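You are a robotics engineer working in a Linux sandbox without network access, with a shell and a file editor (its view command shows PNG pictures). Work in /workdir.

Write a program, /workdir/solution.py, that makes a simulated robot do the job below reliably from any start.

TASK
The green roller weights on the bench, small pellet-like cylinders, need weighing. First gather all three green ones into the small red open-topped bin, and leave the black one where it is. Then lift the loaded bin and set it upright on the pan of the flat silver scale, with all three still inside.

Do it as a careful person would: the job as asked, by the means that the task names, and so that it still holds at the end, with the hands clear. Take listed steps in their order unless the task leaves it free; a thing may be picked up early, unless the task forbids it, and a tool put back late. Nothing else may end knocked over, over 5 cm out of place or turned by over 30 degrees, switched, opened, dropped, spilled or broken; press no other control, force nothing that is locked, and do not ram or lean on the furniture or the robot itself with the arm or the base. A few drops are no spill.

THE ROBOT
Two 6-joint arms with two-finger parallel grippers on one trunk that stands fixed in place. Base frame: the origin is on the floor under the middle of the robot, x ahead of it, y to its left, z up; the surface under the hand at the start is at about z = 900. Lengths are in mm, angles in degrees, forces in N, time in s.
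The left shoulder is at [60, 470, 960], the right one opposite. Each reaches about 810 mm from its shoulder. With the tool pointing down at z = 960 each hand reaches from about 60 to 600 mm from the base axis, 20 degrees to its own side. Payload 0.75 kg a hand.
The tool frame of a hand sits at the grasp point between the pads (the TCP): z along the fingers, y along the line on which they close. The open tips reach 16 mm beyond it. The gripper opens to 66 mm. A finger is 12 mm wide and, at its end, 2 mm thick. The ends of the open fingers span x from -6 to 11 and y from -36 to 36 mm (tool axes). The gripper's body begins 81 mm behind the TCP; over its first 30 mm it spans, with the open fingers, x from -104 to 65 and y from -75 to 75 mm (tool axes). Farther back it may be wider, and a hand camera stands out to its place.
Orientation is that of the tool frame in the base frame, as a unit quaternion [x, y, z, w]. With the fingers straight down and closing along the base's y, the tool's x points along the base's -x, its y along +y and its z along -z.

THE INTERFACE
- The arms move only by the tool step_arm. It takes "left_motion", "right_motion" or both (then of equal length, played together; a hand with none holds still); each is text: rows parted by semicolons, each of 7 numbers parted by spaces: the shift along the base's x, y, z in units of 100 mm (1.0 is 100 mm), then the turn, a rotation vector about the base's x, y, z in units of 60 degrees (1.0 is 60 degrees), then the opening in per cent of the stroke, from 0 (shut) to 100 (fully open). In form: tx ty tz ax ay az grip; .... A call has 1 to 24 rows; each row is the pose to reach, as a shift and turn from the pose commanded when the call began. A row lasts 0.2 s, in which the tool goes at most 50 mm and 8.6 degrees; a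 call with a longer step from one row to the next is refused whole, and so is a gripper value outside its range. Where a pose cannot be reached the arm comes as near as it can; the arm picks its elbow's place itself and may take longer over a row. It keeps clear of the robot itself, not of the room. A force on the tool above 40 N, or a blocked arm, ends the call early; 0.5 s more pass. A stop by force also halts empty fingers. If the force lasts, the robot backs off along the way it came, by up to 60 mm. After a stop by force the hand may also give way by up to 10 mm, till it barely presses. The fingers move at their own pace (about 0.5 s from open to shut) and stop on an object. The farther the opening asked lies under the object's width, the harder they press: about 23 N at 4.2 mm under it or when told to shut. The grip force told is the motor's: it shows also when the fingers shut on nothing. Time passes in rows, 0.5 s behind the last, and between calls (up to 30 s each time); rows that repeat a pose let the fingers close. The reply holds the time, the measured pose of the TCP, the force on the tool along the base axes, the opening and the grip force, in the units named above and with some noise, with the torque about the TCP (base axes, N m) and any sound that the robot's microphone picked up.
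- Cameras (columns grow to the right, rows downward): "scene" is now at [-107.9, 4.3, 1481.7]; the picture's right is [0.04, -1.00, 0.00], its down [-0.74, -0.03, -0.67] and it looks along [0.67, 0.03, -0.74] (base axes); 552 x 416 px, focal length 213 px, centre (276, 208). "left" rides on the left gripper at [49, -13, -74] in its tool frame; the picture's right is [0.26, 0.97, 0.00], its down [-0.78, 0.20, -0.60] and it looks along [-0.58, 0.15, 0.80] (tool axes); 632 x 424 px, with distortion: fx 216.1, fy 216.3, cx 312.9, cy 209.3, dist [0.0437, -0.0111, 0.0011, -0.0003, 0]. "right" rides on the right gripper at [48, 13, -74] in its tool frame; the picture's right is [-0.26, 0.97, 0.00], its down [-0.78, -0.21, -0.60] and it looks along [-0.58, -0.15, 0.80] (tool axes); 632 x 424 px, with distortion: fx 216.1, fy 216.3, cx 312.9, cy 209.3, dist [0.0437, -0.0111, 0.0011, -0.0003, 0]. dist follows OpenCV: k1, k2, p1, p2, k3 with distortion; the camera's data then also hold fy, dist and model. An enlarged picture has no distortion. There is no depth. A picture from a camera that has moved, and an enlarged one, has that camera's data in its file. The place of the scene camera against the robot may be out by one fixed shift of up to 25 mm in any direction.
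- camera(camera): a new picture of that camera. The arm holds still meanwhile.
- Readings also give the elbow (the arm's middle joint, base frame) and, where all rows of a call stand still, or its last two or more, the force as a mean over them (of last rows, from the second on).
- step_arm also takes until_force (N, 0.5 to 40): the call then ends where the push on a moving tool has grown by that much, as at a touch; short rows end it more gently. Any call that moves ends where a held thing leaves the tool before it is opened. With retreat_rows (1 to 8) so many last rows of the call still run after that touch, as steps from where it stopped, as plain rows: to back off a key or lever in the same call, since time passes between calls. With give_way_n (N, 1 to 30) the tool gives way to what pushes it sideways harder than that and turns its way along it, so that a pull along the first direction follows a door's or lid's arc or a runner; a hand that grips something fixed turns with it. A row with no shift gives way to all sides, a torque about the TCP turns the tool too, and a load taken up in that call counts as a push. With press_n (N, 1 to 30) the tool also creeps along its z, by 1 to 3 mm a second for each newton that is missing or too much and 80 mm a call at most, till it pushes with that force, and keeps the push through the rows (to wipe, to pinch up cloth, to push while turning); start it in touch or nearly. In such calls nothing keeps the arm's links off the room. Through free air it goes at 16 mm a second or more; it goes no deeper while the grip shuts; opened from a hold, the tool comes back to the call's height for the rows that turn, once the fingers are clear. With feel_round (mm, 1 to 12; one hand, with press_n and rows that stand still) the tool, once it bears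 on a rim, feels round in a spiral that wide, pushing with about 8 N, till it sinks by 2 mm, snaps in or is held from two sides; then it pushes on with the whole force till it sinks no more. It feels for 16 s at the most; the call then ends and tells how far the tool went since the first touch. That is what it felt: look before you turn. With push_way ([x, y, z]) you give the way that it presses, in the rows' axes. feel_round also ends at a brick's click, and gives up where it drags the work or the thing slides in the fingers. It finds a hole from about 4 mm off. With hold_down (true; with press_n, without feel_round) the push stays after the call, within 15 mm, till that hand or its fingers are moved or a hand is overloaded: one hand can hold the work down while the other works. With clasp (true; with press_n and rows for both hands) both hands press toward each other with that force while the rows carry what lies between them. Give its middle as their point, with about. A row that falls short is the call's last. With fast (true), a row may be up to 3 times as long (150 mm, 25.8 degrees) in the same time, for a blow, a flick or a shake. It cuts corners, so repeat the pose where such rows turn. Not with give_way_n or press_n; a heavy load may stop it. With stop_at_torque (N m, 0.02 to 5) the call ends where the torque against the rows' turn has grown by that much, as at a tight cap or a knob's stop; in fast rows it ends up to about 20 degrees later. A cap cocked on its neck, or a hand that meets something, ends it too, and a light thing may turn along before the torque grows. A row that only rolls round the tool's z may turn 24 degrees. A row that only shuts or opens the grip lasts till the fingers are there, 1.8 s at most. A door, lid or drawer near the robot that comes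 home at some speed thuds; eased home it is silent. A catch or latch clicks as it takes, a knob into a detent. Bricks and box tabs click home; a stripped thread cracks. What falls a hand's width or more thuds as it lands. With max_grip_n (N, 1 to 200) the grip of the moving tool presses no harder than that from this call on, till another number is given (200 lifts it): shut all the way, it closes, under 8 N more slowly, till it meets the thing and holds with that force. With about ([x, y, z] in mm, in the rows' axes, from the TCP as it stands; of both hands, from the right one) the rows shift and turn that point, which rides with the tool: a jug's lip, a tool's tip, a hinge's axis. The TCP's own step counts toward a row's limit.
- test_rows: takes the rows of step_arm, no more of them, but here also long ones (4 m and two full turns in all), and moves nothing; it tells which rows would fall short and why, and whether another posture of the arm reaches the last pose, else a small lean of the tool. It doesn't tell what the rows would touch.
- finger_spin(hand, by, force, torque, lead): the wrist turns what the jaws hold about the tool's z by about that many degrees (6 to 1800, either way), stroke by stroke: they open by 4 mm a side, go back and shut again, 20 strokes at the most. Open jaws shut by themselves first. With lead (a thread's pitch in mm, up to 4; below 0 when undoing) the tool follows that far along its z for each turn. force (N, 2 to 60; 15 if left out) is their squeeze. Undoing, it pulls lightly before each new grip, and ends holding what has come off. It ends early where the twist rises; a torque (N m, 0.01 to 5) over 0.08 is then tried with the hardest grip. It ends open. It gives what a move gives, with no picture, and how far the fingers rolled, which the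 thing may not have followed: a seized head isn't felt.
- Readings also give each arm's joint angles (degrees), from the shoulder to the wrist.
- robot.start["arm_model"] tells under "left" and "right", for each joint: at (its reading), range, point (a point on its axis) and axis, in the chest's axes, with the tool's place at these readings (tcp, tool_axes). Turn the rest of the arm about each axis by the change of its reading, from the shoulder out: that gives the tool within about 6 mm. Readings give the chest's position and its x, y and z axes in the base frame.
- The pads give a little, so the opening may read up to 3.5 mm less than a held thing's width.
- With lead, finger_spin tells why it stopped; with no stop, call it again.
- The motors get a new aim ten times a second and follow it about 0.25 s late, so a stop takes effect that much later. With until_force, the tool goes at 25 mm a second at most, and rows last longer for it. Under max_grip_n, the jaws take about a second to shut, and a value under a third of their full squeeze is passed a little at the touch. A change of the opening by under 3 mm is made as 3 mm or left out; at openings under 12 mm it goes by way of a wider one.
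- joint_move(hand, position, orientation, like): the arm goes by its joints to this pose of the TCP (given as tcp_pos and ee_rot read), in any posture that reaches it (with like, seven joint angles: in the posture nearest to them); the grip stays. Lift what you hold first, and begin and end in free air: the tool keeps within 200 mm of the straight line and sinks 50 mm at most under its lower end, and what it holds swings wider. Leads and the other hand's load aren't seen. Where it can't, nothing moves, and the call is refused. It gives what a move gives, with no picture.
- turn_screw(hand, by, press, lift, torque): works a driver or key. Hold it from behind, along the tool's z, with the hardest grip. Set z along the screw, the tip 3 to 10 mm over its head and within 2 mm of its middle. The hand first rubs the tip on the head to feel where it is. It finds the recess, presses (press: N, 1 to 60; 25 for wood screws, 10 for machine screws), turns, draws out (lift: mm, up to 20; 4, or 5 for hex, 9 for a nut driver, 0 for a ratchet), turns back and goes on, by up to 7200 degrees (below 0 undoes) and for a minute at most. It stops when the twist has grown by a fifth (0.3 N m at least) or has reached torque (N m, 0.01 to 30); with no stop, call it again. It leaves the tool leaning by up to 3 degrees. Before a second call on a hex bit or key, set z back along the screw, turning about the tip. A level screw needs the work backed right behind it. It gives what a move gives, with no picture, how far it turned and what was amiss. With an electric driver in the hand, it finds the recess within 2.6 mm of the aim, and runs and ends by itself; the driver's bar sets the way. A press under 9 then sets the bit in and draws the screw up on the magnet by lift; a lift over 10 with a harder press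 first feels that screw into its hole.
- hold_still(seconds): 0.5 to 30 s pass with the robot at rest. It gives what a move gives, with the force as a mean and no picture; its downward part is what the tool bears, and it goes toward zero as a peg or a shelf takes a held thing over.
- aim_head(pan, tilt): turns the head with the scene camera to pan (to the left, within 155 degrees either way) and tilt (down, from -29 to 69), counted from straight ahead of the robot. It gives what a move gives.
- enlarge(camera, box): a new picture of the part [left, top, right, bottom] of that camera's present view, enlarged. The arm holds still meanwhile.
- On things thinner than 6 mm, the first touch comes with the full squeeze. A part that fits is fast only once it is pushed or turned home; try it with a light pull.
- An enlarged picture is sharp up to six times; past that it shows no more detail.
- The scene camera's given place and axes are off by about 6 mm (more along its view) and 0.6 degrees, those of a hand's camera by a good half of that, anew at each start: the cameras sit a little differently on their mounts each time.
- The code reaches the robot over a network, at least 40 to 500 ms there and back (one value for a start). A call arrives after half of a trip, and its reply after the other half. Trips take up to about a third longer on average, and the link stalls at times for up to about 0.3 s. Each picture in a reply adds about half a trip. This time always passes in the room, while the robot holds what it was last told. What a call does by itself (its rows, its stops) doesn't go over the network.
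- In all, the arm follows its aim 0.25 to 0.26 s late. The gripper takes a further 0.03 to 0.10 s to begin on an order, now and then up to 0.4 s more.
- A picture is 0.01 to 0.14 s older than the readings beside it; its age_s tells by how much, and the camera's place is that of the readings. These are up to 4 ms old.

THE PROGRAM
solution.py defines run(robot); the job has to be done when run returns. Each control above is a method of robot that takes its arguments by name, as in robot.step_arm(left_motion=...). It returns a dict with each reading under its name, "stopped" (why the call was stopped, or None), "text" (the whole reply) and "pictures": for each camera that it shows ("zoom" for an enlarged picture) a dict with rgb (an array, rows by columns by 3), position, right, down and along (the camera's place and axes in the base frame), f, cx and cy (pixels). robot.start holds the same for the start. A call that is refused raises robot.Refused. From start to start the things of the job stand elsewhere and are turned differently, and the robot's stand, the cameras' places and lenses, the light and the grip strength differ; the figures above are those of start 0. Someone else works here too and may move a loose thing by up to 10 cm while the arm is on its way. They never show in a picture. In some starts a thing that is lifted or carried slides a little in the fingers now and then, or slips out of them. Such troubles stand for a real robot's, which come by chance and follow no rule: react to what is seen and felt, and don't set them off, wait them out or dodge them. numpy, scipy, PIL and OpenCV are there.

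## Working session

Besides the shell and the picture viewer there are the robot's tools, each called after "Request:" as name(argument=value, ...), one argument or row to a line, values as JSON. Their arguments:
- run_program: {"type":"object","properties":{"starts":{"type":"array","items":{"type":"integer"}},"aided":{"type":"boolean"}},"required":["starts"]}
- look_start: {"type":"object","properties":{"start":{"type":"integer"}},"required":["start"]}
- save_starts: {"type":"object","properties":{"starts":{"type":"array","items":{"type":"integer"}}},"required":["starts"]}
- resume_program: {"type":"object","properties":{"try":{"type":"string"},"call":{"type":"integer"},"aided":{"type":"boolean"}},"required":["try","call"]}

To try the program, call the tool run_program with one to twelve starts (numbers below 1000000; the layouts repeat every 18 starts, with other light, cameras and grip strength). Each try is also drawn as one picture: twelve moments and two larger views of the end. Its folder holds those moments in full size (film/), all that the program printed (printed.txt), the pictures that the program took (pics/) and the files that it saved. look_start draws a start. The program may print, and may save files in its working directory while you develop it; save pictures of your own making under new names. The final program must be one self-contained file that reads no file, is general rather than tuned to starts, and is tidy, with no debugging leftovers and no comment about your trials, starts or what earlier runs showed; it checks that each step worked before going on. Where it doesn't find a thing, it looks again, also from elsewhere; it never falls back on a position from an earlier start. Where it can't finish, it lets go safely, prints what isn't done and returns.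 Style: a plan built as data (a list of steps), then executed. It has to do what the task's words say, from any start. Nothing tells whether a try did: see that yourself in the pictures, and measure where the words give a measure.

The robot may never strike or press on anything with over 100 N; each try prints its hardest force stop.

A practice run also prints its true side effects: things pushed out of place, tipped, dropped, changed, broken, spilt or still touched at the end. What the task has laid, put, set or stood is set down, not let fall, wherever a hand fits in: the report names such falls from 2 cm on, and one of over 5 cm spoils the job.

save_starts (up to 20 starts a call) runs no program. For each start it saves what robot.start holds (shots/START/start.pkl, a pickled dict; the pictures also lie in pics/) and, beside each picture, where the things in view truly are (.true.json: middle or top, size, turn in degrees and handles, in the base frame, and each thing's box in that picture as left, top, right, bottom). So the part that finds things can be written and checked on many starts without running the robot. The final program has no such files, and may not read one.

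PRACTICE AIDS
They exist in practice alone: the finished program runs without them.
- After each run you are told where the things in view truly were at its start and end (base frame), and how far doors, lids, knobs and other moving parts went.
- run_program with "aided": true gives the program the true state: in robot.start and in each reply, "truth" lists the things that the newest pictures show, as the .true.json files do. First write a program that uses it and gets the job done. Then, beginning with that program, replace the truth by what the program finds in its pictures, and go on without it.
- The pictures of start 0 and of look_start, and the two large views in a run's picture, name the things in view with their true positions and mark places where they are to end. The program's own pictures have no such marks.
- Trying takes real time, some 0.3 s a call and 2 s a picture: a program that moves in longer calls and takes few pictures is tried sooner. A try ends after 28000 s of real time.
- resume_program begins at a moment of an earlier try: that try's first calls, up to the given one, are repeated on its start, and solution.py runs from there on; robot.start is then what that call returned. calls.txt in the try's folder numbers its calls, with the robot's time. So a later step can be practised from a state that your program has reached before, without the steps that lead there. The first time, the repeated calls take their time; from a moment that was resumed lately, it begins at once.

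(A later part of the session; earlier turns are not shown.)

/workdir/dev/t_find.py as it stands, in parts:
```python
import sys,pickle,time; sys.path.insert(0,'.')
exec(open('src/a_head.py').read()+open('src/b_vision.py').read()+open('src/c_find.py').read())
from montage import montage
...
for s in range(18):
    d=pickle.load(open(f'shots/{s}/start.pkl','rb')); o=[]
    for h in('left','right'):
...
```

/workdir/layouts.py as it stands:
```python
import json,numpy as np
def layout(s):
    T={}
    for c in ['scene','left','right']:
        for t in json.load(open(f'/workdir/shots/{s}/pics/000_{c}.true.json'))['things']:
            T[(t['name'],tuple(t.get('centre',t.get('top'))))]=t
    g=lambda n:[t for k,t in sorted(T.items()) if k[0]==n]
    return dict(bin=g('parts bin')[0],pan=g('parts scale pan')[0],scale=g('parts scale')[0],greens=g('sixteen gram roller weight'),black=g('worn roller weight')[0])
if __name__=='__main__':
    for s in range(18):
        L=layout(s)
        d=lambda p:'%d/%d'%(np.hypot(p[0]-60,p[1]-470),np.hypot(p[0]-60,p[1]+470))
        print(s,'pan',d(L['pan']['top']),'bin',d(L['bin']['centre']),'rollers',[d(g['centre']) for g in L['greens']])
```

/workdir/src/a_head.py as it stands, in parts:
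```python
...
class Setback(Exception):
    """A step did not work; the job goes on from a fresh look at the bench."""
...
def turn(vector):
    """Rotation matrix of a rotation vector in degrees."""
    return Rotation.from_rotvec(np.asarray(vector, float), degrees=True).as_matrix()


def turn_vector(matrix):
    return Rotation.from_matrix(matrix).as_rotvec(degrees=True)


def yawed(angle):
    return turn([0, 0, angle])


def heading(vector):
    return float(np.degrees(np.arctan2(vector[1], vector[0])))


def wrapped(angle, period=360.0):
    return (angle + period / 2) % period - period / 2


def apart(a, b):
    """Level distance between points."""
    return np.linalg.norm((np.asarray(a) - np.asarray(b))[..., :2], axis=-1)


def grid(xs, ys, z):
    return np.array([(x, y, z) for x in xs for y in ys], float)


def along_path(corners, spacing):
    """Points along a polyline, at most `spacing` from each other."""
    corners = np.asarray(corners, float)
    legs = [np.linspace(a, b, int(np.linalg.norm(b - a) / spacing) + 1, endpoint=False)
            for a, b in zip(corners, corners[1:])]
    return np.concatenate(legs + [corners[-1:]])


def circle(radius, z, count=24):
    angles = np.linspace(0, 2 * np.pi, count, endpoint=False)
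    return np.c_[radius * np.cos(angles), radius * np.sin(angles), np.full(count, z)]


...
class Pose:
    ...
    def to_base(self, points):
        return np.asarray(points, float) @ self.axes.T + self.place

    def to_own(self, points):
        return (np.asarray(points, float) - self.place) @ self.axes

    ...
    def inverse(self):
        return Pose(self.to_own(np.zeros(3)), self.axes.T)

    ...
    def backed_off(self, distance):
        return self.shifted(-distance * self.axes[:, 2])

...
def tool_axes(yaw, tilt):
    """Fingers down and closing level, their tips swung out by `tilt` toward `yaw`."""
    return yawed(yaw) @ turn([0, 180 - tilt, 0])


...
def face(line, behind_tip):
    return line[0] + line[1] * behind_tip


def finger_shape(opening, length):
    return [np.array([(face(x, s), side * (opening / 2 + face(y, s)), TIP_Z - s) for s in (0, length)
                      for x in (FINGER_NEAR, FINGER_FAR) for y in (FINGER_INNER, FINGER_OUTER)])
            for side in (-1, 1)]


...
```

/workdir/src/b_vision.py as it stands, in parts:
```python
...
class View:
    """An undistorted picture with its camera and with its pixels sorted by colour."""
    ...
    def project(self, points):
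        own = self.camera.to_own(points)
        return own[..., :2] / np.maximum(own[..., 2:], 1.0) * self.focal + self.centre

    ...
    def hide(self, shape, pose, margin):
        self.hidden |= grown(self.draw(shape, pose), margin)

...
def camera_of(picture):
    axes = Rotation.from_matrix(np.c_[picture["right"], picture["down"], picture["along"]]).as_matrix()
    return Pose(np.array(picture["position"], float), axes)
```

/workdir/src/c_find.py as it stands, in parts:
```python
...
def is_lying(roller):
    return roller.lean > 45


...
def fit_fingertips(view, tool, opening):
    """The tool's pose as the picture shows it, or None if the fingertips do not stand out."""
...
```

```bash
cd /workdir; cat > src/d_robot.py <<'E'


# ---------------------------------------------------------------- the robot

BODY_BLOCKS = [(-24, 24, 78, -74), (16, 68, 30, -66), (-106, -10, 26, -80)]  # tool frame: x from, x to, half y, front z
ROW_SHIFT, ROW_TURN, ROWS_PER_CALL = 40.0, 8.0, 22
TRAVEL_HEIGHT = 105.0  # of the grasp point over the bench
MOST_TWIST = 115.0  # of the hand against the way its arm points


class Link:
    """The robot's controls, with the latest readings at hand."""

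    def __init__(self, robot):
        self.robot, self.readings = robot, dict(robot.start)

    def call(self, control, **arguments):
        try:
            reply = getattr(self.robot, control)(**arguments)
        except self.robot.Refused as refusal:
            raise Setback(f"{control} was refused: {refusal}") from refusal
        self.readings.update(reply)
        return reply


class Arm:
    """One arm. The hand's true turn and its camera's true seat are learnt from pictures."""

    def __init__(self, link, side):
        self.link, self.side = link, side
        start = link.robot.start
        model = start["arm_model"][side]
        shoulder, elbow, wrist = (np.array(model["point"][i], float) for i in (1, 3, 5))
        self.shoulder = shoulder + start["chest position"]
        self.reach = np.linalg.norm(elbow - shoulder) + np.linalg.norm(wrist - elbow) - 14
        self.hand_length = np.linalg.norm(model["tcp"] - wrist)
        self.read = self._read_pose()
        self.given_seat = self.read.inverse() @ camera_of(start["pictures"][side])
        self.seat, self.seat_known = self.given_seat, False
        self.skew = np.zeros(3)  # true turn against the read one, in axes that swing with the arm
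        self.opening = STROKE
        self.load = None
        self.parked = False

    def _read_pose(self):
        readings = self.link.readings
        return Pose(np.array(readings[f"{self.side}_tcp_pos"], float),
                    Rotation.from_quat(readings[f"{self.side}_ee_rot"]).as_matrix())

    @property
    def width(self):
        return float(self.link.readings[f"{self.side}_grip_width"])

    @property
    def pose(self):
        return Pose(self.read.place, self._skew_at(self.read.place) @ self.read.axes)

    def _skew_at(self, place):
        return turn(yawed(self.bearing(place)) @ self.skew)

    def bearing(self, place):
        return heading(place - self.shoulder)

    def strain(self, places, axes):
        """How awkward these tool poses are, by stretch and twist; infinite out of reach."""
        way = places - self.hand_length * axes[..., 2] - self.shoulder
        stretch = np.linalg.norm(way, axis=-1)
        twist = abs(wrapped(np.degrees(np.arctan2(-axes[..., 0, 1], axes[..., 1, 1]) - np.arctan2(way[..., 1], way[..., 0]))))
        cost = 0.06 * np.maximum(stretch - self.reach + 30, 0) + 0.015 * twist
        return np.where((stretch <= self.reach) & (twist <= MOST_TWIST), cost, np.inf)

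    def within_reach(self, pose):
        """The pose, with the fingers swung outward as far as it takes to reach it."""
        sideways = yawed(self.bearing(pose.place))[:, 1]
        for swing in range(0, 40, 2):
            axes = turn(-swing * sideways) @ pose.axes
            if np.linalg.norm(pose.place - self.hand_length * axes[:, 2] - self.shoulder) <= self.reach:
                break
        return Pose(pose.place, axes)

    def _play(self, poses, base):
        grip = 100 * self.opening / STROKE
        rows = [[*(p.place - base.place) / 100, *turn_vector(p.axes @ base.axes.T) / 60, grip] for p in poses]
        text = ";".join(" ".join(f"{value:.4f}" for value in row) for row in rows)
        reply = self.link.call("step_arm", **{f"{self.side}_motion": text})
        self.read = self._read_pose()
        if reply.get("stopped"):
            raise Setback(f"the {self.side} arm was stopped: {reply['stopped']}")

    def _angles(self, pose):
        """Yaw, bank and pitch, wrapped so that going between two poses never winds the wrist through its stop."""
        yaw, bank, pitch = Rotation.from_matrix(pose.axes).as_euler("ZXY", degrees=True)
        bearing = self.bearing(pose.place)
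        return np.array([bearing + wrapped(yaw - bearing), bank, pitch % 360])

    def move(self, goal, pace=ROW_SHIFT):
        """Go smoothly by the way that is left from the present reading to the goal."""
        start = self.read
        end = Pose(goal.place, self._skew_at(goal.place).T @ goal.axes)
        first, last = self._angles(start), self._angles(end)
        count = int(1.5 * max(np.linalg.norm(end.place - start.place) / pace, abs(last - first).sum() / ROW_TURN)) + 1
        shares = np.arange(count + 1) / count
        path = [Pose(start.place + share * (end.place - start.place),
                     Rotation.from_euler("ZXY", first + share * (last - first), degrees=True).as_matrix())
                for share in shares ** 2 * (3 - 2 * shares)]
        self.parked = False
        for begin in range(0, count, ROWS_PER_CALL):
            poses = path[begin + 1:begin + 1 + ROWS_PER_CALL]
            self._play(poses + (poses[-1:] * 2 if begin + ROWS_PER_CALL >= count else []), path[begin])

    def rise_to(self, goal, pace=25.0):
        """Go up to the goal; joint friction holds back a part of the first try."""
        for _ in range(4):
            self.move(goal, pace)
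            if self.pose.place[2] > goal.place[2] - 6:
                return

    def sink_to(self, goal, tolerance=1.5):
        """Go down to the goal in small steps; returns how far above it the hand stays."""
        for _ in range(3):
            self.move(goal, 8.0)
            if self.pose.place[2] < goal.place[2] + tolerance:
                break
        return self.pose.place[2] - goal.place[2]

    def travel(self, goal):
        self.move(self.within_reach(goal))
        if np.linalg.norm(self.pose.place - goal.place) > 40:
            raise Setback(f"the {self.side} hand did not get where it was sent")

    def set_fingers(self, opening):
        self.opening = opening
        self._play([self.read] * 2, self.read)

    def park(self, level):
        """Wait high up in front of the own shoulder, out of the scene camera's view of the work."""
        if not self.parked:
            self.opening = STROKE
            place = np.array([self.shoulder[0] + 220, 0.8 * self.shoulder[1], level + 240])
            self.travel(Pose(place, tool_axes(self.bearing(place), 0)))
            self.parked = True

    def look(self):
        """A picture of the hand's camera, with the fingers and a held roller masked out."""
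        picture = self.link.call("camera", camera=self.side)["pictures"][self.side]
        self.read = camera_of(picture) @ self.given_seat.inverse()
        view = View(picture, self.pose @ self.seat)
        if not self.seat_known and self.width > 40:
            shown = fit_fingertips(view, self.pose, self.width)
            if shown is not None:
                self.seat, self.seat_known = shown.inverse() @ view.camera, True
                view.camera = self.pose @ self.seat
        view.hide(finger_shape(self.width, 80), self.pose, 4 if self.seat_known else 16)
        if self.load is not None and self.load.shape is ROLLER:
            view.hide(ROLLER, self.pose @ self.load.hold, 10)
        return view

    def level_by(self, view, thing):
        """Learn the hand's true turn from a thing that stands level; returns that thing's corrected pose."""
        fix = np.degrees(np.cross(thing.axes[:, 2], UP))
        before = self.pose
        self.skew = self.skew + yawed(-self.bearing(before.place)) @ fix
        correction = self.pose @ before.inverse()
        view.camera = correction @ view.camera
        return levelled(correction @ thing)

    def shape(self):
        """Generous convex parts round the forearm and the hand, in the tool frame."""
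        corners = np.array(list(itertools.product((-1, 1), repeat=3)), float)
        elbow, wrist = self.pose.to_own(self.link.readings[f"{self.side}_elbow"]), -self.hand_length * UP
        blocks = [np.array(list(itertools.product((x0, x1), (-half, half), (z, z - 60))), float)
                  for x0, x1, half, z in BODY_BLOCKS]
        links = [np.r_[a + 40 * corners, wrist + 40 * corners] for a in (elbow, -110 * UP)]
        return finger_shape(self.width, 90) + blocks + links


def levelled(pose, z=None):
    return Pose(np.r_[pose.place[:2], pose.place[2] if z is None else z], yawed(heading(pose.axes[:, 0])))


class Head:
    """The scene camera. `shift` is what it takes to bring its pictures into line with the hands."""

    def __init__(self, link):
        self.link, self.shift, self.pan, self.wide = link, np.zeros(3), None, None

    def aim(self, pan):
        if pan != self.pan:
            self.link.call("aim_head", pan=pan, tilt=45)
            picture = self.link.call("camera", camera="scene")["pictures"]["scene"]
            self.pan, self.wide = pan, View(picture, camera_of(picture))

    def zoom(self, spot, half_width):
        """An enlarged picture that reaches this far to each side of a spot."""
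        height, width = self.wide.size
        spot = spot - self.shift
        half = min(half_width * self.wide.focal[0] / self.wide.camera.to_own(spot)[2], width / 2) * np.array([1, height / width])
        middle = np.clip(self.wide.project(spot), half, [width, height] - half)
        box = [int(round(value)) for value in (*(middle - half), *(middle + half))]
        picture = self.link.call("enlarge", camera="scene", box=box)["pictures"]["zoom"]
        return View(picture, camera_of(picture).shifted(self.shift))
E
cat > src/e_plan.py <<'E'


# ---------------------------------------------------------------- the bench and what fits on it

MAP_CELL = 4.0
MAP_XS, MAP_YS = np.arange(180, 860, MAP_CELL), np.arange(-640, 640, MAP_CELL)
RELEASE_OPENING, WALL_OPENING = 31.0, 30.0
BIN_LIFT = 42.0


@dataclass(frozen=True, eq=False)
class Load:
    """What a hand holds: its shape, its pose in the tool frame, and where it was taken from."""
    shape: list
    hold: Pose
    origin: Pose


@dataclass(frozen=True, eq=False)
class Layout:
    """Where things stand. `stowed` counts in the bin's frame; `room` is the distance to the nearest thing or edge."""
    level: float
    bin: Pose
    scale: Pose
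    loose: tuple = ()
    stowed: tuple = ()
    others: tuple = ()
    room: np.ndarray = None

    def shifted(self, shift):
        return replace(self, level=self.level + shift[2], bin=self.bin.shifted(shift), scale=self.scale.shifted(shift),
                       loose=tuple(r.shifted(shift) for r in self.loose),
                       others=tuple(r.shifted(shift) for r in self.others))

    @property
    def pan(self):
        return self.scale @ Pose(np.array([PAN_OFFSET, 0, 0]))

    def in_bin(self, spot):
        return bool(np.all(abs(self.bin.to_own(spot)[:2]) < [BIN_HALF_WIDTH, BIN_HALF_DEPTH]))

    def on_scale(self, spot):
        return bool(np.all(abs(self.scale.to_own(spot)[:2]) < [SCALE_HALF_LENGTH, SCALE_HALF_WIDTH]))

    def floor_at(self, spot):
        if spot is None:
            return self.level
        if self.in_bin(spot):
            return self.bin.place[2] + BIN_WALL
        return self.scale.place[2] if self.on_scale(spot) else self.level

    def room_at(self, spots):
        cells = [(spots[..., 0] - MAP_XS[0]) / MAP_CELL, (spots[..., 1] - MAP_YS[0]) / MAP_CELL]
        return ndimage.map_coordinates(self.room, cells, order=1)

    def obstacles(self, near, radius):
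        """Points on everything that stands within the radius of a spot."""
        rollers = self.loose + self.others + tuple(self.bin @ r for r in self.stowed)
        points = np.concatenate([self.bin.to_base(BIN_POINTS), self.scale.to_base(SCALE_POINTS)]
                                + [r.to_base(ROLLER_POINTS) for r in rollers])
        return np.r_[points[apart(points, near) < radius], [near - 1000 * UP]]


def bin_points():
    """Points along the middle of the bin's walls: on the rim and at two lower heights."""
    x, y = BIN_HALF_WIDTH - BIN_WALL / 2, BIN_HALF_DEPTH - BIN_WALL / 2
    side = [(np.clip(a, -y, y), z) for a, z in BIN_SIDE if z > 0]
    rim = [(-x, a, z) for a, z in side] + [(x, a, z) for a, z in side[::-1]] + [(-x, *side[0])]
    rings = [[(-x, -y, z), (x, -y, z), (x, y, z), (-x, y, z), (-x, -y, z)] for z in (10, 24)]
    return np.concatenate([along_path(rim, 4)] + [along_path(ring, 7) for ring in rings])


BIN_POINTS = bin_points()
SCALE_POINTS = grid(np.linspace(-1, 1, 28) * SCALE_HALF_LENGTH, np.linspace(-1, 1, 22) * SCALE_HALF_WIDTH, 0)
ROLLER_POINTS = np.concatenate([circle(ROLLER_RADIUS, z, 12) for z in (-ROLLER_LENGTH / 2, 0, ROLLER_LENGTH / 2)])


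def hand_gap(points, opening, held=None):
    """The least distance from points (tool frame, last but one axis) to the hand and its way in along its z."""
    x, y, z = np.moveaxis(points, -1, 0)
    behind, outward = TIP_Z - z, abs(y) - opening / 2
    flare = np.clip(behind, 0, FINGER_LENGTH)
    gap = np.maximum.reduce([-behind, x - face(FINGER_NEAR, flare), face(FINGER_FAR, flare) - x,
                             -outward, 0.92 * (outward - face(FINGER_OUTER, flare))])
    for x0, x1, half, front in BODY_BLOCKS:
        gap = np.minimum(gap, np.maximum.reduce([x0 - x, x - x1, abs(y) - half, z - front]))
    if held is not None:
        gap = np.minimum(gap, np.sqrt((x - held[0]) ** 2 + y ** 2 + np.maximum(z - held[2], 0) ** 2) - ROLLER_RADIUS - 0.5)
    return gap.min(axis=-1) - BIN_WALL / 2


def roller_grip(roller, axes):
    """The tool pose with these axes whose pads take the roller a little above its middle."""
    return Pose(roller.place + 2 * UP - axes @ [3.5, 0, 10], axes)


def grip_gap(layout, grip, opening):
    return hand_gap(grip.to_own(layout.obstacles(grip.place, 150)), opening)


def plan_pick(arm, layout, roller, liked_tilt):
    """(merit, tool axes, opening) of the best grip on a roller; the layout must not hold that roller."""
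    bearing = arm.bearing(roller.place)
    if is_lying(roller):
        yaws = [heading(roller.axes[:, 2]) + quarter for quarter in (0, 90, 180, 270)]
    else:
        yaws = bearing + np.arange(-105, 106, 15)
    points = layout.obstacles(roller.place, 150)
    if layout.on_scale(roller.place):
        points = points[abs(points[:, 2] - layout.scale.place[2]) > 0.01]
    best = (-np.inf, None, None)
    for yaw, tilt, opening in itertools.product(yaws, range(-20, 36, 5), (46.0, 37.0)):
        grip = roller_grip(roller, tool_axes(yaw, tilt))
        strain = max(arm.strain(pose.place, pose.axes) for pose in (grip, grip.backed_off(45)))
        if np.isfinite(strain):
            gap = hand_gap(grip.to_own(points), opening)
            merit = (min(gap, 10) + min(gap - 3, 0) - strain - 0.06 * abs(tilt - liked_tilt)
                     - 0.25 * max(tilt - 25, -tilt, 0) - 0.15 * (46 - opening))
            if merit > best[0]:
                best = (merit, grip.axes, opening)
    return best


def settings(arm, hold, spots, yaws, points):
    """For spots on a floor: the merit and tool pose of the best way to set the held roller down on each."""
    merits = np.full(len(spots), -np.inf)
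    places, turns = np.zeros((len(spots), 3)), np.zeros((len(spots), 3, 3))
    for yaw, tilt in itertools.product(yaws, range(-10, 41, 5)):
        axes = tool_axes(yaw, tilt)
        lean = Pose(np.zeros(3), axes @ hold.axes).lean
        askew = min(lean, 90 - lean)
        if askew > 22:
            continue
        height = ROLLER_LENGTH / 2 * np.cos(np.radians(lean)) + ROLLER_RADIUS * np.sin(np.radians(lean))
        tools = spots + height * UP - axes @ hold.place
        strain = np.maximum(arm.strain(tools, axes), arm.strain(tools - 45 * axes[:, 2], axes))
        reachable = np.flatnonzero(np.isfinite(strain))
        own = (points @ axes).astype(np.float32)[None] - (tools[reachable] @ axes).astype(np.float32)[:, None]
        merit = np.minimum(hand_gap(own, RELEASE_OPENING, hold.place), 8) - strain[reachable] - 0.08 * askew
        better = reachable[merit > merits[reachable]]
        merits[reachable] = np.maximum(merits[reachable], merit)
        places[better], turns[better] = tools[better], axes
    return merits, [Pose(place, axes) for place, axes in zip(places, turns)]


def plan_slot(arm, layout, hold):
    """(merit, tool pose) for setting the held roller into the bin so that room stays for those to come."""
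    spots = layout.bin.to_base(grid(np.arange(-32, 33, 4), np.arange(-34, 35, 4), BIN_WALL))
    bearing, square = arm.bearing(layout.bin.place), heading(layout.bin.axes[:, 0])
    yaws = [yaw for yaw in square + np.arange(0, 360, 15) if abs(wrapped(yaw - bearing)) < 100]
    points = np.concatenate([layout.bin.to_base(BIN_POINTS)] + [(layout.bin @ r).to_base(ROLLER_POINTS) for r in layout.stowed])
    merits, tools = settings(arm, hold, spots, yaws, points)
    order = np.argsort(-merits)[:170]
    spaced = apart(spots[order, None], spots[None, order]) >= 2 * ROLLER_RADIUS + 5
    sets = np.arange(len(order))[:, None]
    for _ in range(ROLLERS_WANTED - len(layout.stowed) - 1):
        rows, added = np.nonzero(spaced[sets].all(axis=1) & (np.arange(len(order)) > sets[:, -1:]))
        if len(rows):
            sets = np.c_[sets[rows], added]
    values = merits[order[sets]]
    worth = values.min(axis=1) + 0.2 * values.mean(axis=1)
    chosen = order[sets[worth.argmax()]]
    first = max(chosen, key=lambda i: apart(spots[i], arm.shoulder))
    if not np.isfinite(merits[first]):
        first = order[0]
    return merits[first], tools[first]


def usual_hold(tilt):
    roller = Pose(np.zeros(3))
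    return roller_grip(roller, tool_axes(0, tilt)).inverse() @ roller


def plan_roller_relay(giver, taker, layout, roller, hold):
    """The tool pose with which the giver leaves a roller on open bench within the taker's reach, or None."""
    spots = grid(MAP_XS[::3], MAP_YS[::3], layout.level)
    room = layout.room_at(spots)
    far = np.maximum(apart(spots, giver.shoulder) - 20, apart(spots, taker.shoulder))
    cost = np.where(room > 36, np.maximum(far, 570) + 0.1 * apart(spots, roller.place) - 1.5 * np.minimum(room, 70), np.inf)
    best = (0.0, None)
    for i in np.argsort(cost)[:60:3]:
        if np.isfinite(cost[i]):
            yaws = giver.bearing(spots[i]) + np.arange(-60, 61, 20)
            merits, tools = settings(giver, hold, spots[i:i + 1], yaws, layout.obstacles(spots[i], 150))
            merit = min(merits[0], plan_pick(taker, layout, Pose(spots[i] + ROLLER_LENGTH / 2 * UP), 15)[0])
            if merit > best[0] + 0.5:
                best = (merit, tools[0])
    return best[1]


def wall_grips():
    """Tool poses in the bin's frame that pinch one of its three high walls, and the cost of each."""
    x, y = BIN_HALF_WIDTH - BIN_WALL / 2, BIN_HALF_DEPTH - BIN_WALL / 2
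    grips, costs = [], []
    for (middle, along), way, offset, tilt in itertools.product(
            (((0, y), 0), ((-x, 4), 90), ((x, 4), 90)), (0, 180), (-10, 0, 10), range(0, 46, 5)):
        axes = tool_axes(along + way, tilt)
        pad = np.r_[middle, BIN_HEIGHT - 15] + yawed(along + way)[:, 0] * offset
        grip = Pose(pad - axes @ [3.5, 0, 7], axes)
        if hand_gap(grip.to_own(BIN_POINTS), WALL_OPENING) > 4:
            grips.append(grip)
            costs.append(0.04 * tilt + 0.1 * max(tilt - 30, 0) + 0.1 * abs(offset))
    return grips, np.array(costs)


def grip_strains(arm, bins, grips):
    """The arm's strain for each bin pose (rows) and grip (columns), both standing and lifted."""
    bin_places, bin_axes = np.array([b.place for b in bins]), np.array([b.axes for b in bins])
    axes = bin_axes[:, None] @ np.array([g.axes for g in grips])[None]
    places = bin_places[:, None] + np.einsum("bij,gj->bgi", bin_axes, np.array([g.place for g in grips]))
    return np.maximum(arm.strain(places, axes), arm.strain(places + BIN_LIFT * UP, axes))


def pan_poses(layout):
    """Bin poses on the middle of the pan, and the cost of each for not being square with the scale."""
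    yaws = np.arange(0, 360, 10)
    return [layout.pan @ Pose(np.zeros(3), yawed(yaw)) for yaw in yaws], 0.06 * abs(wrapped(yaws, 90))


def open_poses(layout):
    """Bin poses on open bench."""
    spots = grid(MAP_XS[::3], MAP_YS[::3], layout.level)
    spots = spots[(layout.room_at(spots) > BIN_HALF_WIDTH + 14) & (apart(spots, layout.bin.place) < 260)]
    footprint = BIN_POINTS[BIN_POINTS[:, 2] == 10]
    poses = []
    for yaw in range(0, 360, 15):
        clear = layout.room_at(spots[:, None] + footprint @ yawed(yaw).T).min(axis=1, initial=np.inf) > 16
        poses += [Pose(spot, yawed(yaw)) for spot in spots[clear]]
    return poses


def carry_costs(arm, start, goals, grips, own_costs):
    """The cost of carrying the bin from its start to each goal (rows) with each grip (columns)."""
    turning = np.array([abs(wrapped(heading(goal.axes[:, 0]) - heading(start.axes[:, 0]))) for goal in goals])
    return grip_strains(arm, [start], grips) + grip_strains(arm, goals, grips) + own_costs + 0.008 * turning[:, None]


def plan_carry(arms, layout):
    """(arm, grip, goal) for the bin: onto the pan (goal None), or else to where the other arm can take it on."""
    grips, own_costs = wall_grips()
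    pans, pan_costs = pan_poses(layout)
    options = []
    for arm in arms:
        costs = carry_costs(arm, layout.bin, pans, grips, own_costs) + pan_costs[:, None]
        options.append((costs.min(), arm, grips[costs.min(axis=0).argmin()], None))
    stops = open_poses(layout) if not any(np.isfinite(option[0]) for option in options) else []
    for giver, taker in itertools.permutations(arms) if stops else ():
        first = carry_costs(giver, layout.bin, stops, grips, own_costs)
        on_pan = (grip_strains(taker, pans, grips) + pan_costs[:, None]).min(axis=0)
        totals = first.min(axis=1) + 2 * (grip_strains(taker, stops, grips) + own_costs + on_pan).min(axis=1)
        i = totals.argmin()
        options.append((totals[i], giver, grips[first[i].argmin()], stops[i]))
    cost, *choice = min(options, key=lambda option: option[0])
    return choice if np.isfinite(cost) else None


def viewpoint(arm, spot, level, twist=0.0):
    """A tool pose from which the hand's camera sees a spot clear of the fingers, as steeply as reach allows."""
    for tilt in range(0, 46, 5):
        axes = tool_axes(arm.bearing(spot) + twist, tilt)
        pose = Pose(spot - axes @ [12, 0, 135], axes)
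        pose = pose.backed_off(max(0.0, level + TRAVEL_HEIGHT + 15 - pose.place[2]) / np.cos(np.radians(tilt)))
        if np.isfinite(arm.strain(pose.place, axes)):
            return pose
    inward = -yawed(arm.bearing(spot))[:, 0]
    nearer = (pose.shifted(inward * distance) for distance in range(10, 150, 10))
    return next((p for p in nearer if np.isfinite(arm.strain(p.place, p.axes))), None)


def standoff(arm, pose, level):
    """The pose drawn back along its fingers up to travel height."""
    return arm.within_reach(pose.backed_off(max(0.0, level + TRAVEL_HEIGHT - pose.place[2]) / -pose.axes[2, 2]))
E
cat > dev/t_plan.py <<'E'
import sys,pickle,time; sys.path.insert(0,'.')
exec(''.join(open(f'src/{n}.py').read() for n in('a_head','b_vision','c_find','d_robot','e_plan')))
import layouts
np.set_printoptions(precision=0,suppress=True)
class Rb: pass
def tl(ax): return round(180-Rotation.from_matrix(ax).as_euler('ZXY',degrees=True)[2]%360)
def tw(a,p): return round(wrapped(a._angles(p)[0]-a.bearing(p.place)))
for s in map(int,sys.argv[1:]) if sys.argv[1:] else range(18):
    rb=Rb(); rb.start=pickle.load(open(f'shots/{s}/start.pkl','rb')); link=Link(rb); arms=[Arm(link,'left'),Arm(link,'right')]
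    L=layouts.layout(s); P=lambda t:Pose(np.array(t['centre']))
    lay=Layout(900.,Pose(np.r_[L['bin']['centre'][:2],900],yawed(L['bin']['yaw'])),Pose(np.r_[L['scale']['centre'][:2],918]),tuple(P(g) for g in L['greens']),(),(P(L['black']),))
    G=grid(MAP_XS,MAP_YS,900); sx=lay.scale.place[0]
    free=(G[:,0]>sx-130)&(G[:,0]<sx+200)&~np.all(abs(lay.scale.to_own(G)[:,:2])<[110,85],1)&(apart(G,lay.others[0].place)>12)
    room=lambda f:ndimage.distance_transform_edt(f.reshape(len(MAP_XS),-1))*4
    f2=free&~np.all(abs(lay.bin.to_own(G)[:,:2])<[52,54],1)
    for g in lay.loose: f2&=apart(G,g.place)>12
    lay=replace(lay,room=room(f2)); t=time.time(); o=f'{s}:'
    sl=[plan_slot(a,lay,usual_hold(15)) for a in arms]; k=int(sl[1][0]>sl[0][0]); a=arms[k]; o+=' %s(%.1f/%.1f)'%(a.side[0],sl[0][0],sl[1][0])
    for g in lay.loose:
        l2=replace(lay,loose=tuple(x for x in lay.loose if x is not g))
        m,ax,op=plan_pick(a,l2,g,15); o+=' p%.1f'%m+(f'/{tl(ax)}' if ax is not None else '')
        if m<2:
            m2,ax,op=plan_pick(arms[1-k],l2,g,20); r=plan_roller_relay(arms[1-k],a,l2,g,usual_hold(tl(ax))); o+='[%.1f %s]'%(m2,r and r.place[:2])
    l2=lay
    for i in range(3):
        m,tool=plan_slot(a,l2,usual_hold(15)); r=lay.bin.inverse()@tool@usual_hold(15); o+=' s%.1f%s/%d/%d'%(m,r.place[:2],tl(tool.axes),tw(a,tool)); l2=replace(l2,stowed=l2.stowed+(Pose(r.place),))
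    c=plan_carry(arms,replace(lay,room=room(free)))
    o+=' | '+('None' if c is None else f'{c[0].side[0]} {c[1].place[:2]} t{tl(c[1].axes)} tw{tw(c[0],lay.bin@c[1])} {c[2] and c[2].place[:2]}')
    print(o,'%.0fs'%(time.time()-t))
E
python3 dev/t_plan.py
```

```text
0: l(6.7/0.6) p10.0/15 p-inf[10.0 [336.  44.]] p-inf[10.0 [336.  44.]] s6.7[4. 6.]/20/-32 s5.6[  4. -26.]/15/45 s3.5[-24. -14.]/5/-47 | l [-48.   6.] t10 tw39 None 4s
1: l(6.2/-1.1) p4.5/35 p-inf[10.0 [348. -28.]] p-inf[8.3 [347. -29.]] s6.2[-24. -14.]/20/30 s5.8[4. 2.]/15/33 s1.1[-8. 34.]/25/-40 | l [48.  5.] t20 tw-54 None 3s
2: l(6.7/2.7) p10.0/15 p9.5/20 p4.0/35 s6.7[20.  6.]/20/37 s4.2[ -4. -18.]/15/25 s0.6[-28.  10.]/0/23 | l [ 2. 51.] t15 tw18 None 2s
3: l(3.4/-8.9) p5.2/35 p-inf[10.0 [432.  -4.]] p-inf[10.0 [432.  -4.]] s3.4[-24. -14.]/30/21 s-0.1[8. 6.]/25/24 s-3.2[  4. -18.]/25/22 | l [ 2. 51.] t45 tw27 None 3s
4: l(7.4/-9.2) p10.0/15 p10.0/15 p4.8/35 s7.4[-24.  -2.]/15/-35 s5.7[  8. -18.]/15/-23 s5.4[ 0. 30.]/-5/56 | l [48.  1.] t0 tw50 None 2s
5: l(7.4/-inf) p10.0/15 p9.4/20 p6.5/30 s7.4[24. -2.]/15/33 s5.8[-8.  6.]/0/34 s5.5[  0. -30.]/0/-52 | l [ 3. 51.] t0 tw29 None 3s
6: r(2.2/5.5) p10.0/15 p10.0/15 p10.0/15 s5.5[-16.  10.]/30/17 s2.9[ -4. -22.]/30/-60 s-0.3[16.  6.]/15/33 | l [-48.   3.] t35 tw35 None 1s
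7: r(-inf/-2.2) p10.0/15 p10.0/15 p8.8/25 s-2.2[-12. -18.]/35/-19 s-3.5[16. -2.]/30/9 s-3.2[-8. 14.]/25/-4 | r [-48.   5.] t35 tw0 [528. -52.] 4s
8: l(6.9/-0.7) p9.4/25 p-inf[10.0 [348. -28.]] p-inf[10.0 [348. -28.]] s6.9[-24.   2.]/20/-29 s4.4[  0. -18.]/15/-16 s1.3[24.  6.]/5/-14 | l [-2. 51.] t15 tw-9 None 4s
9: r(-12.5/6.6) p10.0/15 p10.0/15 p5.3/25 s6.6[ 24. -14.]/20/-36 s4.3[-0. 18.]/15/50 s4.2[-20. -18.]/10/-38 | r [-48.   5.] t20 tw48 [456. -28.] 6s
10: l(7.2/-11.5) p9.3/25 p10.0/15 p-inf[9.5 [419.   7.]] s7.2[  0. -30.]/10/6 s6.6[0. 2.]/15/7 s3.4[-28. -14.]/10/-80 | l [48.  1.] t0 tw1 None 4s
11: l(5.6/-inf) p10.0/15 p10.0/15 p9.5/15 s5.6[16. 10.]/30/10 s1.8[ -8. -22.]/20/-17 s-2.3[-16.  10.]/20/-5 | l [-0. 51.] t30 tw-9 None 1s
12: l(7.0/-4.9) p9.1/25 p9.7/20 p-inf[10.0 [336.  20.]] s7.0[0. 6.]/10/29 s3.1[ 28. -18.]/10/-57 s3.1[-28. -18.]/0/-62 | l [-48.   6.] t10 tw25 None 3s
13: r(-4.1/7.5) p10.0/15 p10.0/15 p4.4/30 s7.5[-24. -14.]/15/21 s6.8[4. 2.]/15/24 s1.7[-8. 34.]/25/-49 | l [-48.   2.] t45 tw26 None 2s
14: l(7.1/-inf) p10.0/15 p-inf[10.0 [396.  -4.]] p4.6/35 s7.1[-0. 14.]/10/-14 s3.6[-28. -18.]/10/72 s3.3[ 28. -18.]/-5/77 | l [48.  6.] t10 tw-10 None 3s
15: l(6.8/-7.0) p10.0/15 p8.0/15 p1.6/25[8.8 [347.  -5.]] s6.8[-24. -10.]/15/54 s6.1[-0. 22.]/15/-32 s4.7[ 20. -18.]/5/57 | l [48.  6.] t10 tw-29 None 3s
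16: l(5.4/-10.7) p10.0/15 p9.0/25 p-inf[10.0 [420.   8.]] s5.4[-0.  6.]/20/-30 s1.2[-32. -18.]/30/57 s2.9[  8. -26.]/25/-31 | l [48.  5.] t20 tw-25 None 2s
17: r(-1.0/4.6) p10.0/15 p10.0/15 p9.8/15 s4.6[ 24. -14.]/25/-37 s0.3[16. 30.]/30/19 s5.5[-12. -14.]/15/-39 | l [-48.   4.] t30 tw-29 None 1s
```

```bash
cd /workdir; ls; wc -l src/*.py; cat src/a_head.py
```

```text
dev
layouts.py
m1.png
m2.png
montage.py
pics
runs
shots
solution.py
src
start0
  145 src/a_head.py
  154 src/b_vision.py
  176 src/c_find.py
  201 src/d_robot.py
  272 src/e_plan.py
  948 total
"""Gather the three green rollers into the red bin, then set the bin on the scale.

The scene camera maps the bench; the hand cameras steer every grip and every setting down.
Lengths are in mm and angles in degrees, in the base frame unless a name says otherwise.
"""
import itertools
from dataclasses import dataclass, field, replace

import cv2
import numpy as np
from scipy import ndimage
from scipy.optimize import least_squares
from scipy.spatial.transform import Rotation

ROLLERS_WANTED = 3
ROLLER_RADIUS, ROLLER_LENGTH, BUSH_RADIUS = 11.5, 18.0, 6.8
BIN_HALF_WIDTH, BIN_HALF_DEPTH, BIN_HEIGHT, BIN_WALL = 50.0, 52.5, 52.0, 3.0
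BIN_SIDE = [(52.5, 0), (52.5, 52), (-27.5, 52), (-49.5, 28), (-52.5, 25), (-52.5, 0)]  # (y, z); low front at -y
SCALE_HALF_LENGTH, SCALE_HALF_WIDTH, SCALE_HEIGHT = 110.0, 85.0, 18.0
PAN_OFFSET, DISPLAY_OFFSET = 18.0, -86.0  # along the scale's length, from its middle
NOMINAL_BENCH = 900.0

# A finger in the tool frame. Each face is (its place at the tip, its growth per mm behind the tip);
# the inner and outer faces count from half the opening.
STROKE, TIP_Z, FINGER_LENGTH = 66.0, 16.0, 66.0
FINGER_NEAR, FINGER_FAR = (8.9, 0.205), (-0.9, -0.345)
FINGER_INNER, FINGER_OUTER = (-0.4, 0.09), (1.5, 0.44)

UP = np.array([0.0, 0.0, 1.0])


class Setback(Exception):
    """A step did not work; the job goes on from a fresh look at the bench."""


# ---------------------------------------------------------------- geometry

def turn(vector):
    """Rotation matrix of a rotation vector in degrees."""
    return Rotation.from_rotvec(np.asarray(vector, float), degrees=True).as_matrix()


def turn_vector(matrix):
    return Rotation.from_matrix(matrix).as_rotvec(degrees=True)


def yawed(angle):
    return turn([0, 0, angle])


def heading(vector):
    return float(np.degrees(np.arctan2(vector[1], vector[0])))


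def wrapped(angle, period=360.0):
    return (angle + period / 2) % period - period / 2


def apart(a, b):
    """Level distance between points."""
    return np.linalg.norm((np.asarray(a) - np.asarray(b))[..., :2], axis=-1)


def grid(xs, ys, z):
    return np.array([(x, y, z) for x in xs for y in ys], float)


def along_path(corners, spacing):
    """Points along a polyline, at most `spacing` from each other."""
    corners = np.asarray(corners, float)
    legs = [np.linspace(a, b, int(np.linalg.norm(b - a) / spacing) + 1, endpoint=False)
            for a, b in zip(corners, corners[1:])]
    return np.concatenate(legs + [corners[-1:]])


def circle(radius, z, count=24):
    angles = np.linspace(0, 2 * np.pi, count, endpoint=False)
    return np.c_[radius * np.cos(angles), radius * np.sin(angles), np.full(count, z)]


@dataclass(frozen=True, eq=False)
class Pose:
    place: np.ndarray
    axes: np.ndarray = field(default_factory=lambda: np.eye(3))

    def to_base(self, points):
        return np.asarray(points, float) @ self.axes.T + self.place

    def to_own(self, points):
        return (np.asarray(points, float) - self.place) @ self.axes

    def __matmul__(self, other):
        return Pose(self.to_base(other.place), self.axes @ other.axes)

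    def inverse(self):
        return Pose(self.to_own(np.zeros(3)), self.axes.T)

    def shifted(self, shift):
        return Pose(self.place + shift, self.axes)

    def nudged(self, change):
        """Shifted by change[:3] and turned on the spot by change[3:]."""
        return Pose(self.place + change[:3], turn(change[3:]) @ self.axes)

    def backed_off(self, distance):
        return self.shifted(-distance * self.axes[:, 2])

    @property
    def lean(self):
        """Angle between the own z axis and the vertical line."""
        return float(np.degrees(np.arccos(min(1.0, abs(self.axes[2, 2])))))


def tool_axes(yaw, tilt):
    """Fingers down and closing level, their tips swung out by `tilt` toward `yaw`."""
    return yawed(yaw) @ turn([0, 180 - tilt, 0])


# ---------------------------------------------------------------- shapes, as lists of convex parts

def bin_shape():
    left, right = (np.array([(x, y, z) for y, z in BIN_SIDE]) for x in (-BIN_HALF_WIDTH, BIN_HALF_WIDTH))
    sides = [left, right] + [np.array([left[i], left[j], right[j], right[i]]) for i, j in ((0, 1), (0, 5), (4, 5))]
    return [along_path(np.r_[side, side[:1]], 20) for side in sides]


def scale_shape(corner=18.0):
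    """The top face, which holds the scale's origin."""
    ring = circle(corner, 0)
    return [ring + np.sign(ring + 1e-9) * [SCALE_HALF_LENGTH - corner, SCALE_HALF_WIDTH - corner, 0]]


def face(line, behind_tip):
    return line[0] + line[1] * behind_tip


def finger_shape(opening, length):
    return [np.array([(face(x, s), side * (opening / 2 + face(y, s)), TIP_Z - s) for s in (0, length)
                      for x in (FINGER_NEAR, FINGER_FAR) for y in (FINGER_INNER, FINGER_OUTER)])
            for side in (-1, 1)]


BIN = bin_shape()
SCALE = scale_shape()
ROLLER = [np.r_[circle(ROLLER_RADIUS, -ROLLER_LENGTH / 2), circle(ROLLER_RADIUS, ROLLER_LENGTH / 2)]]
```

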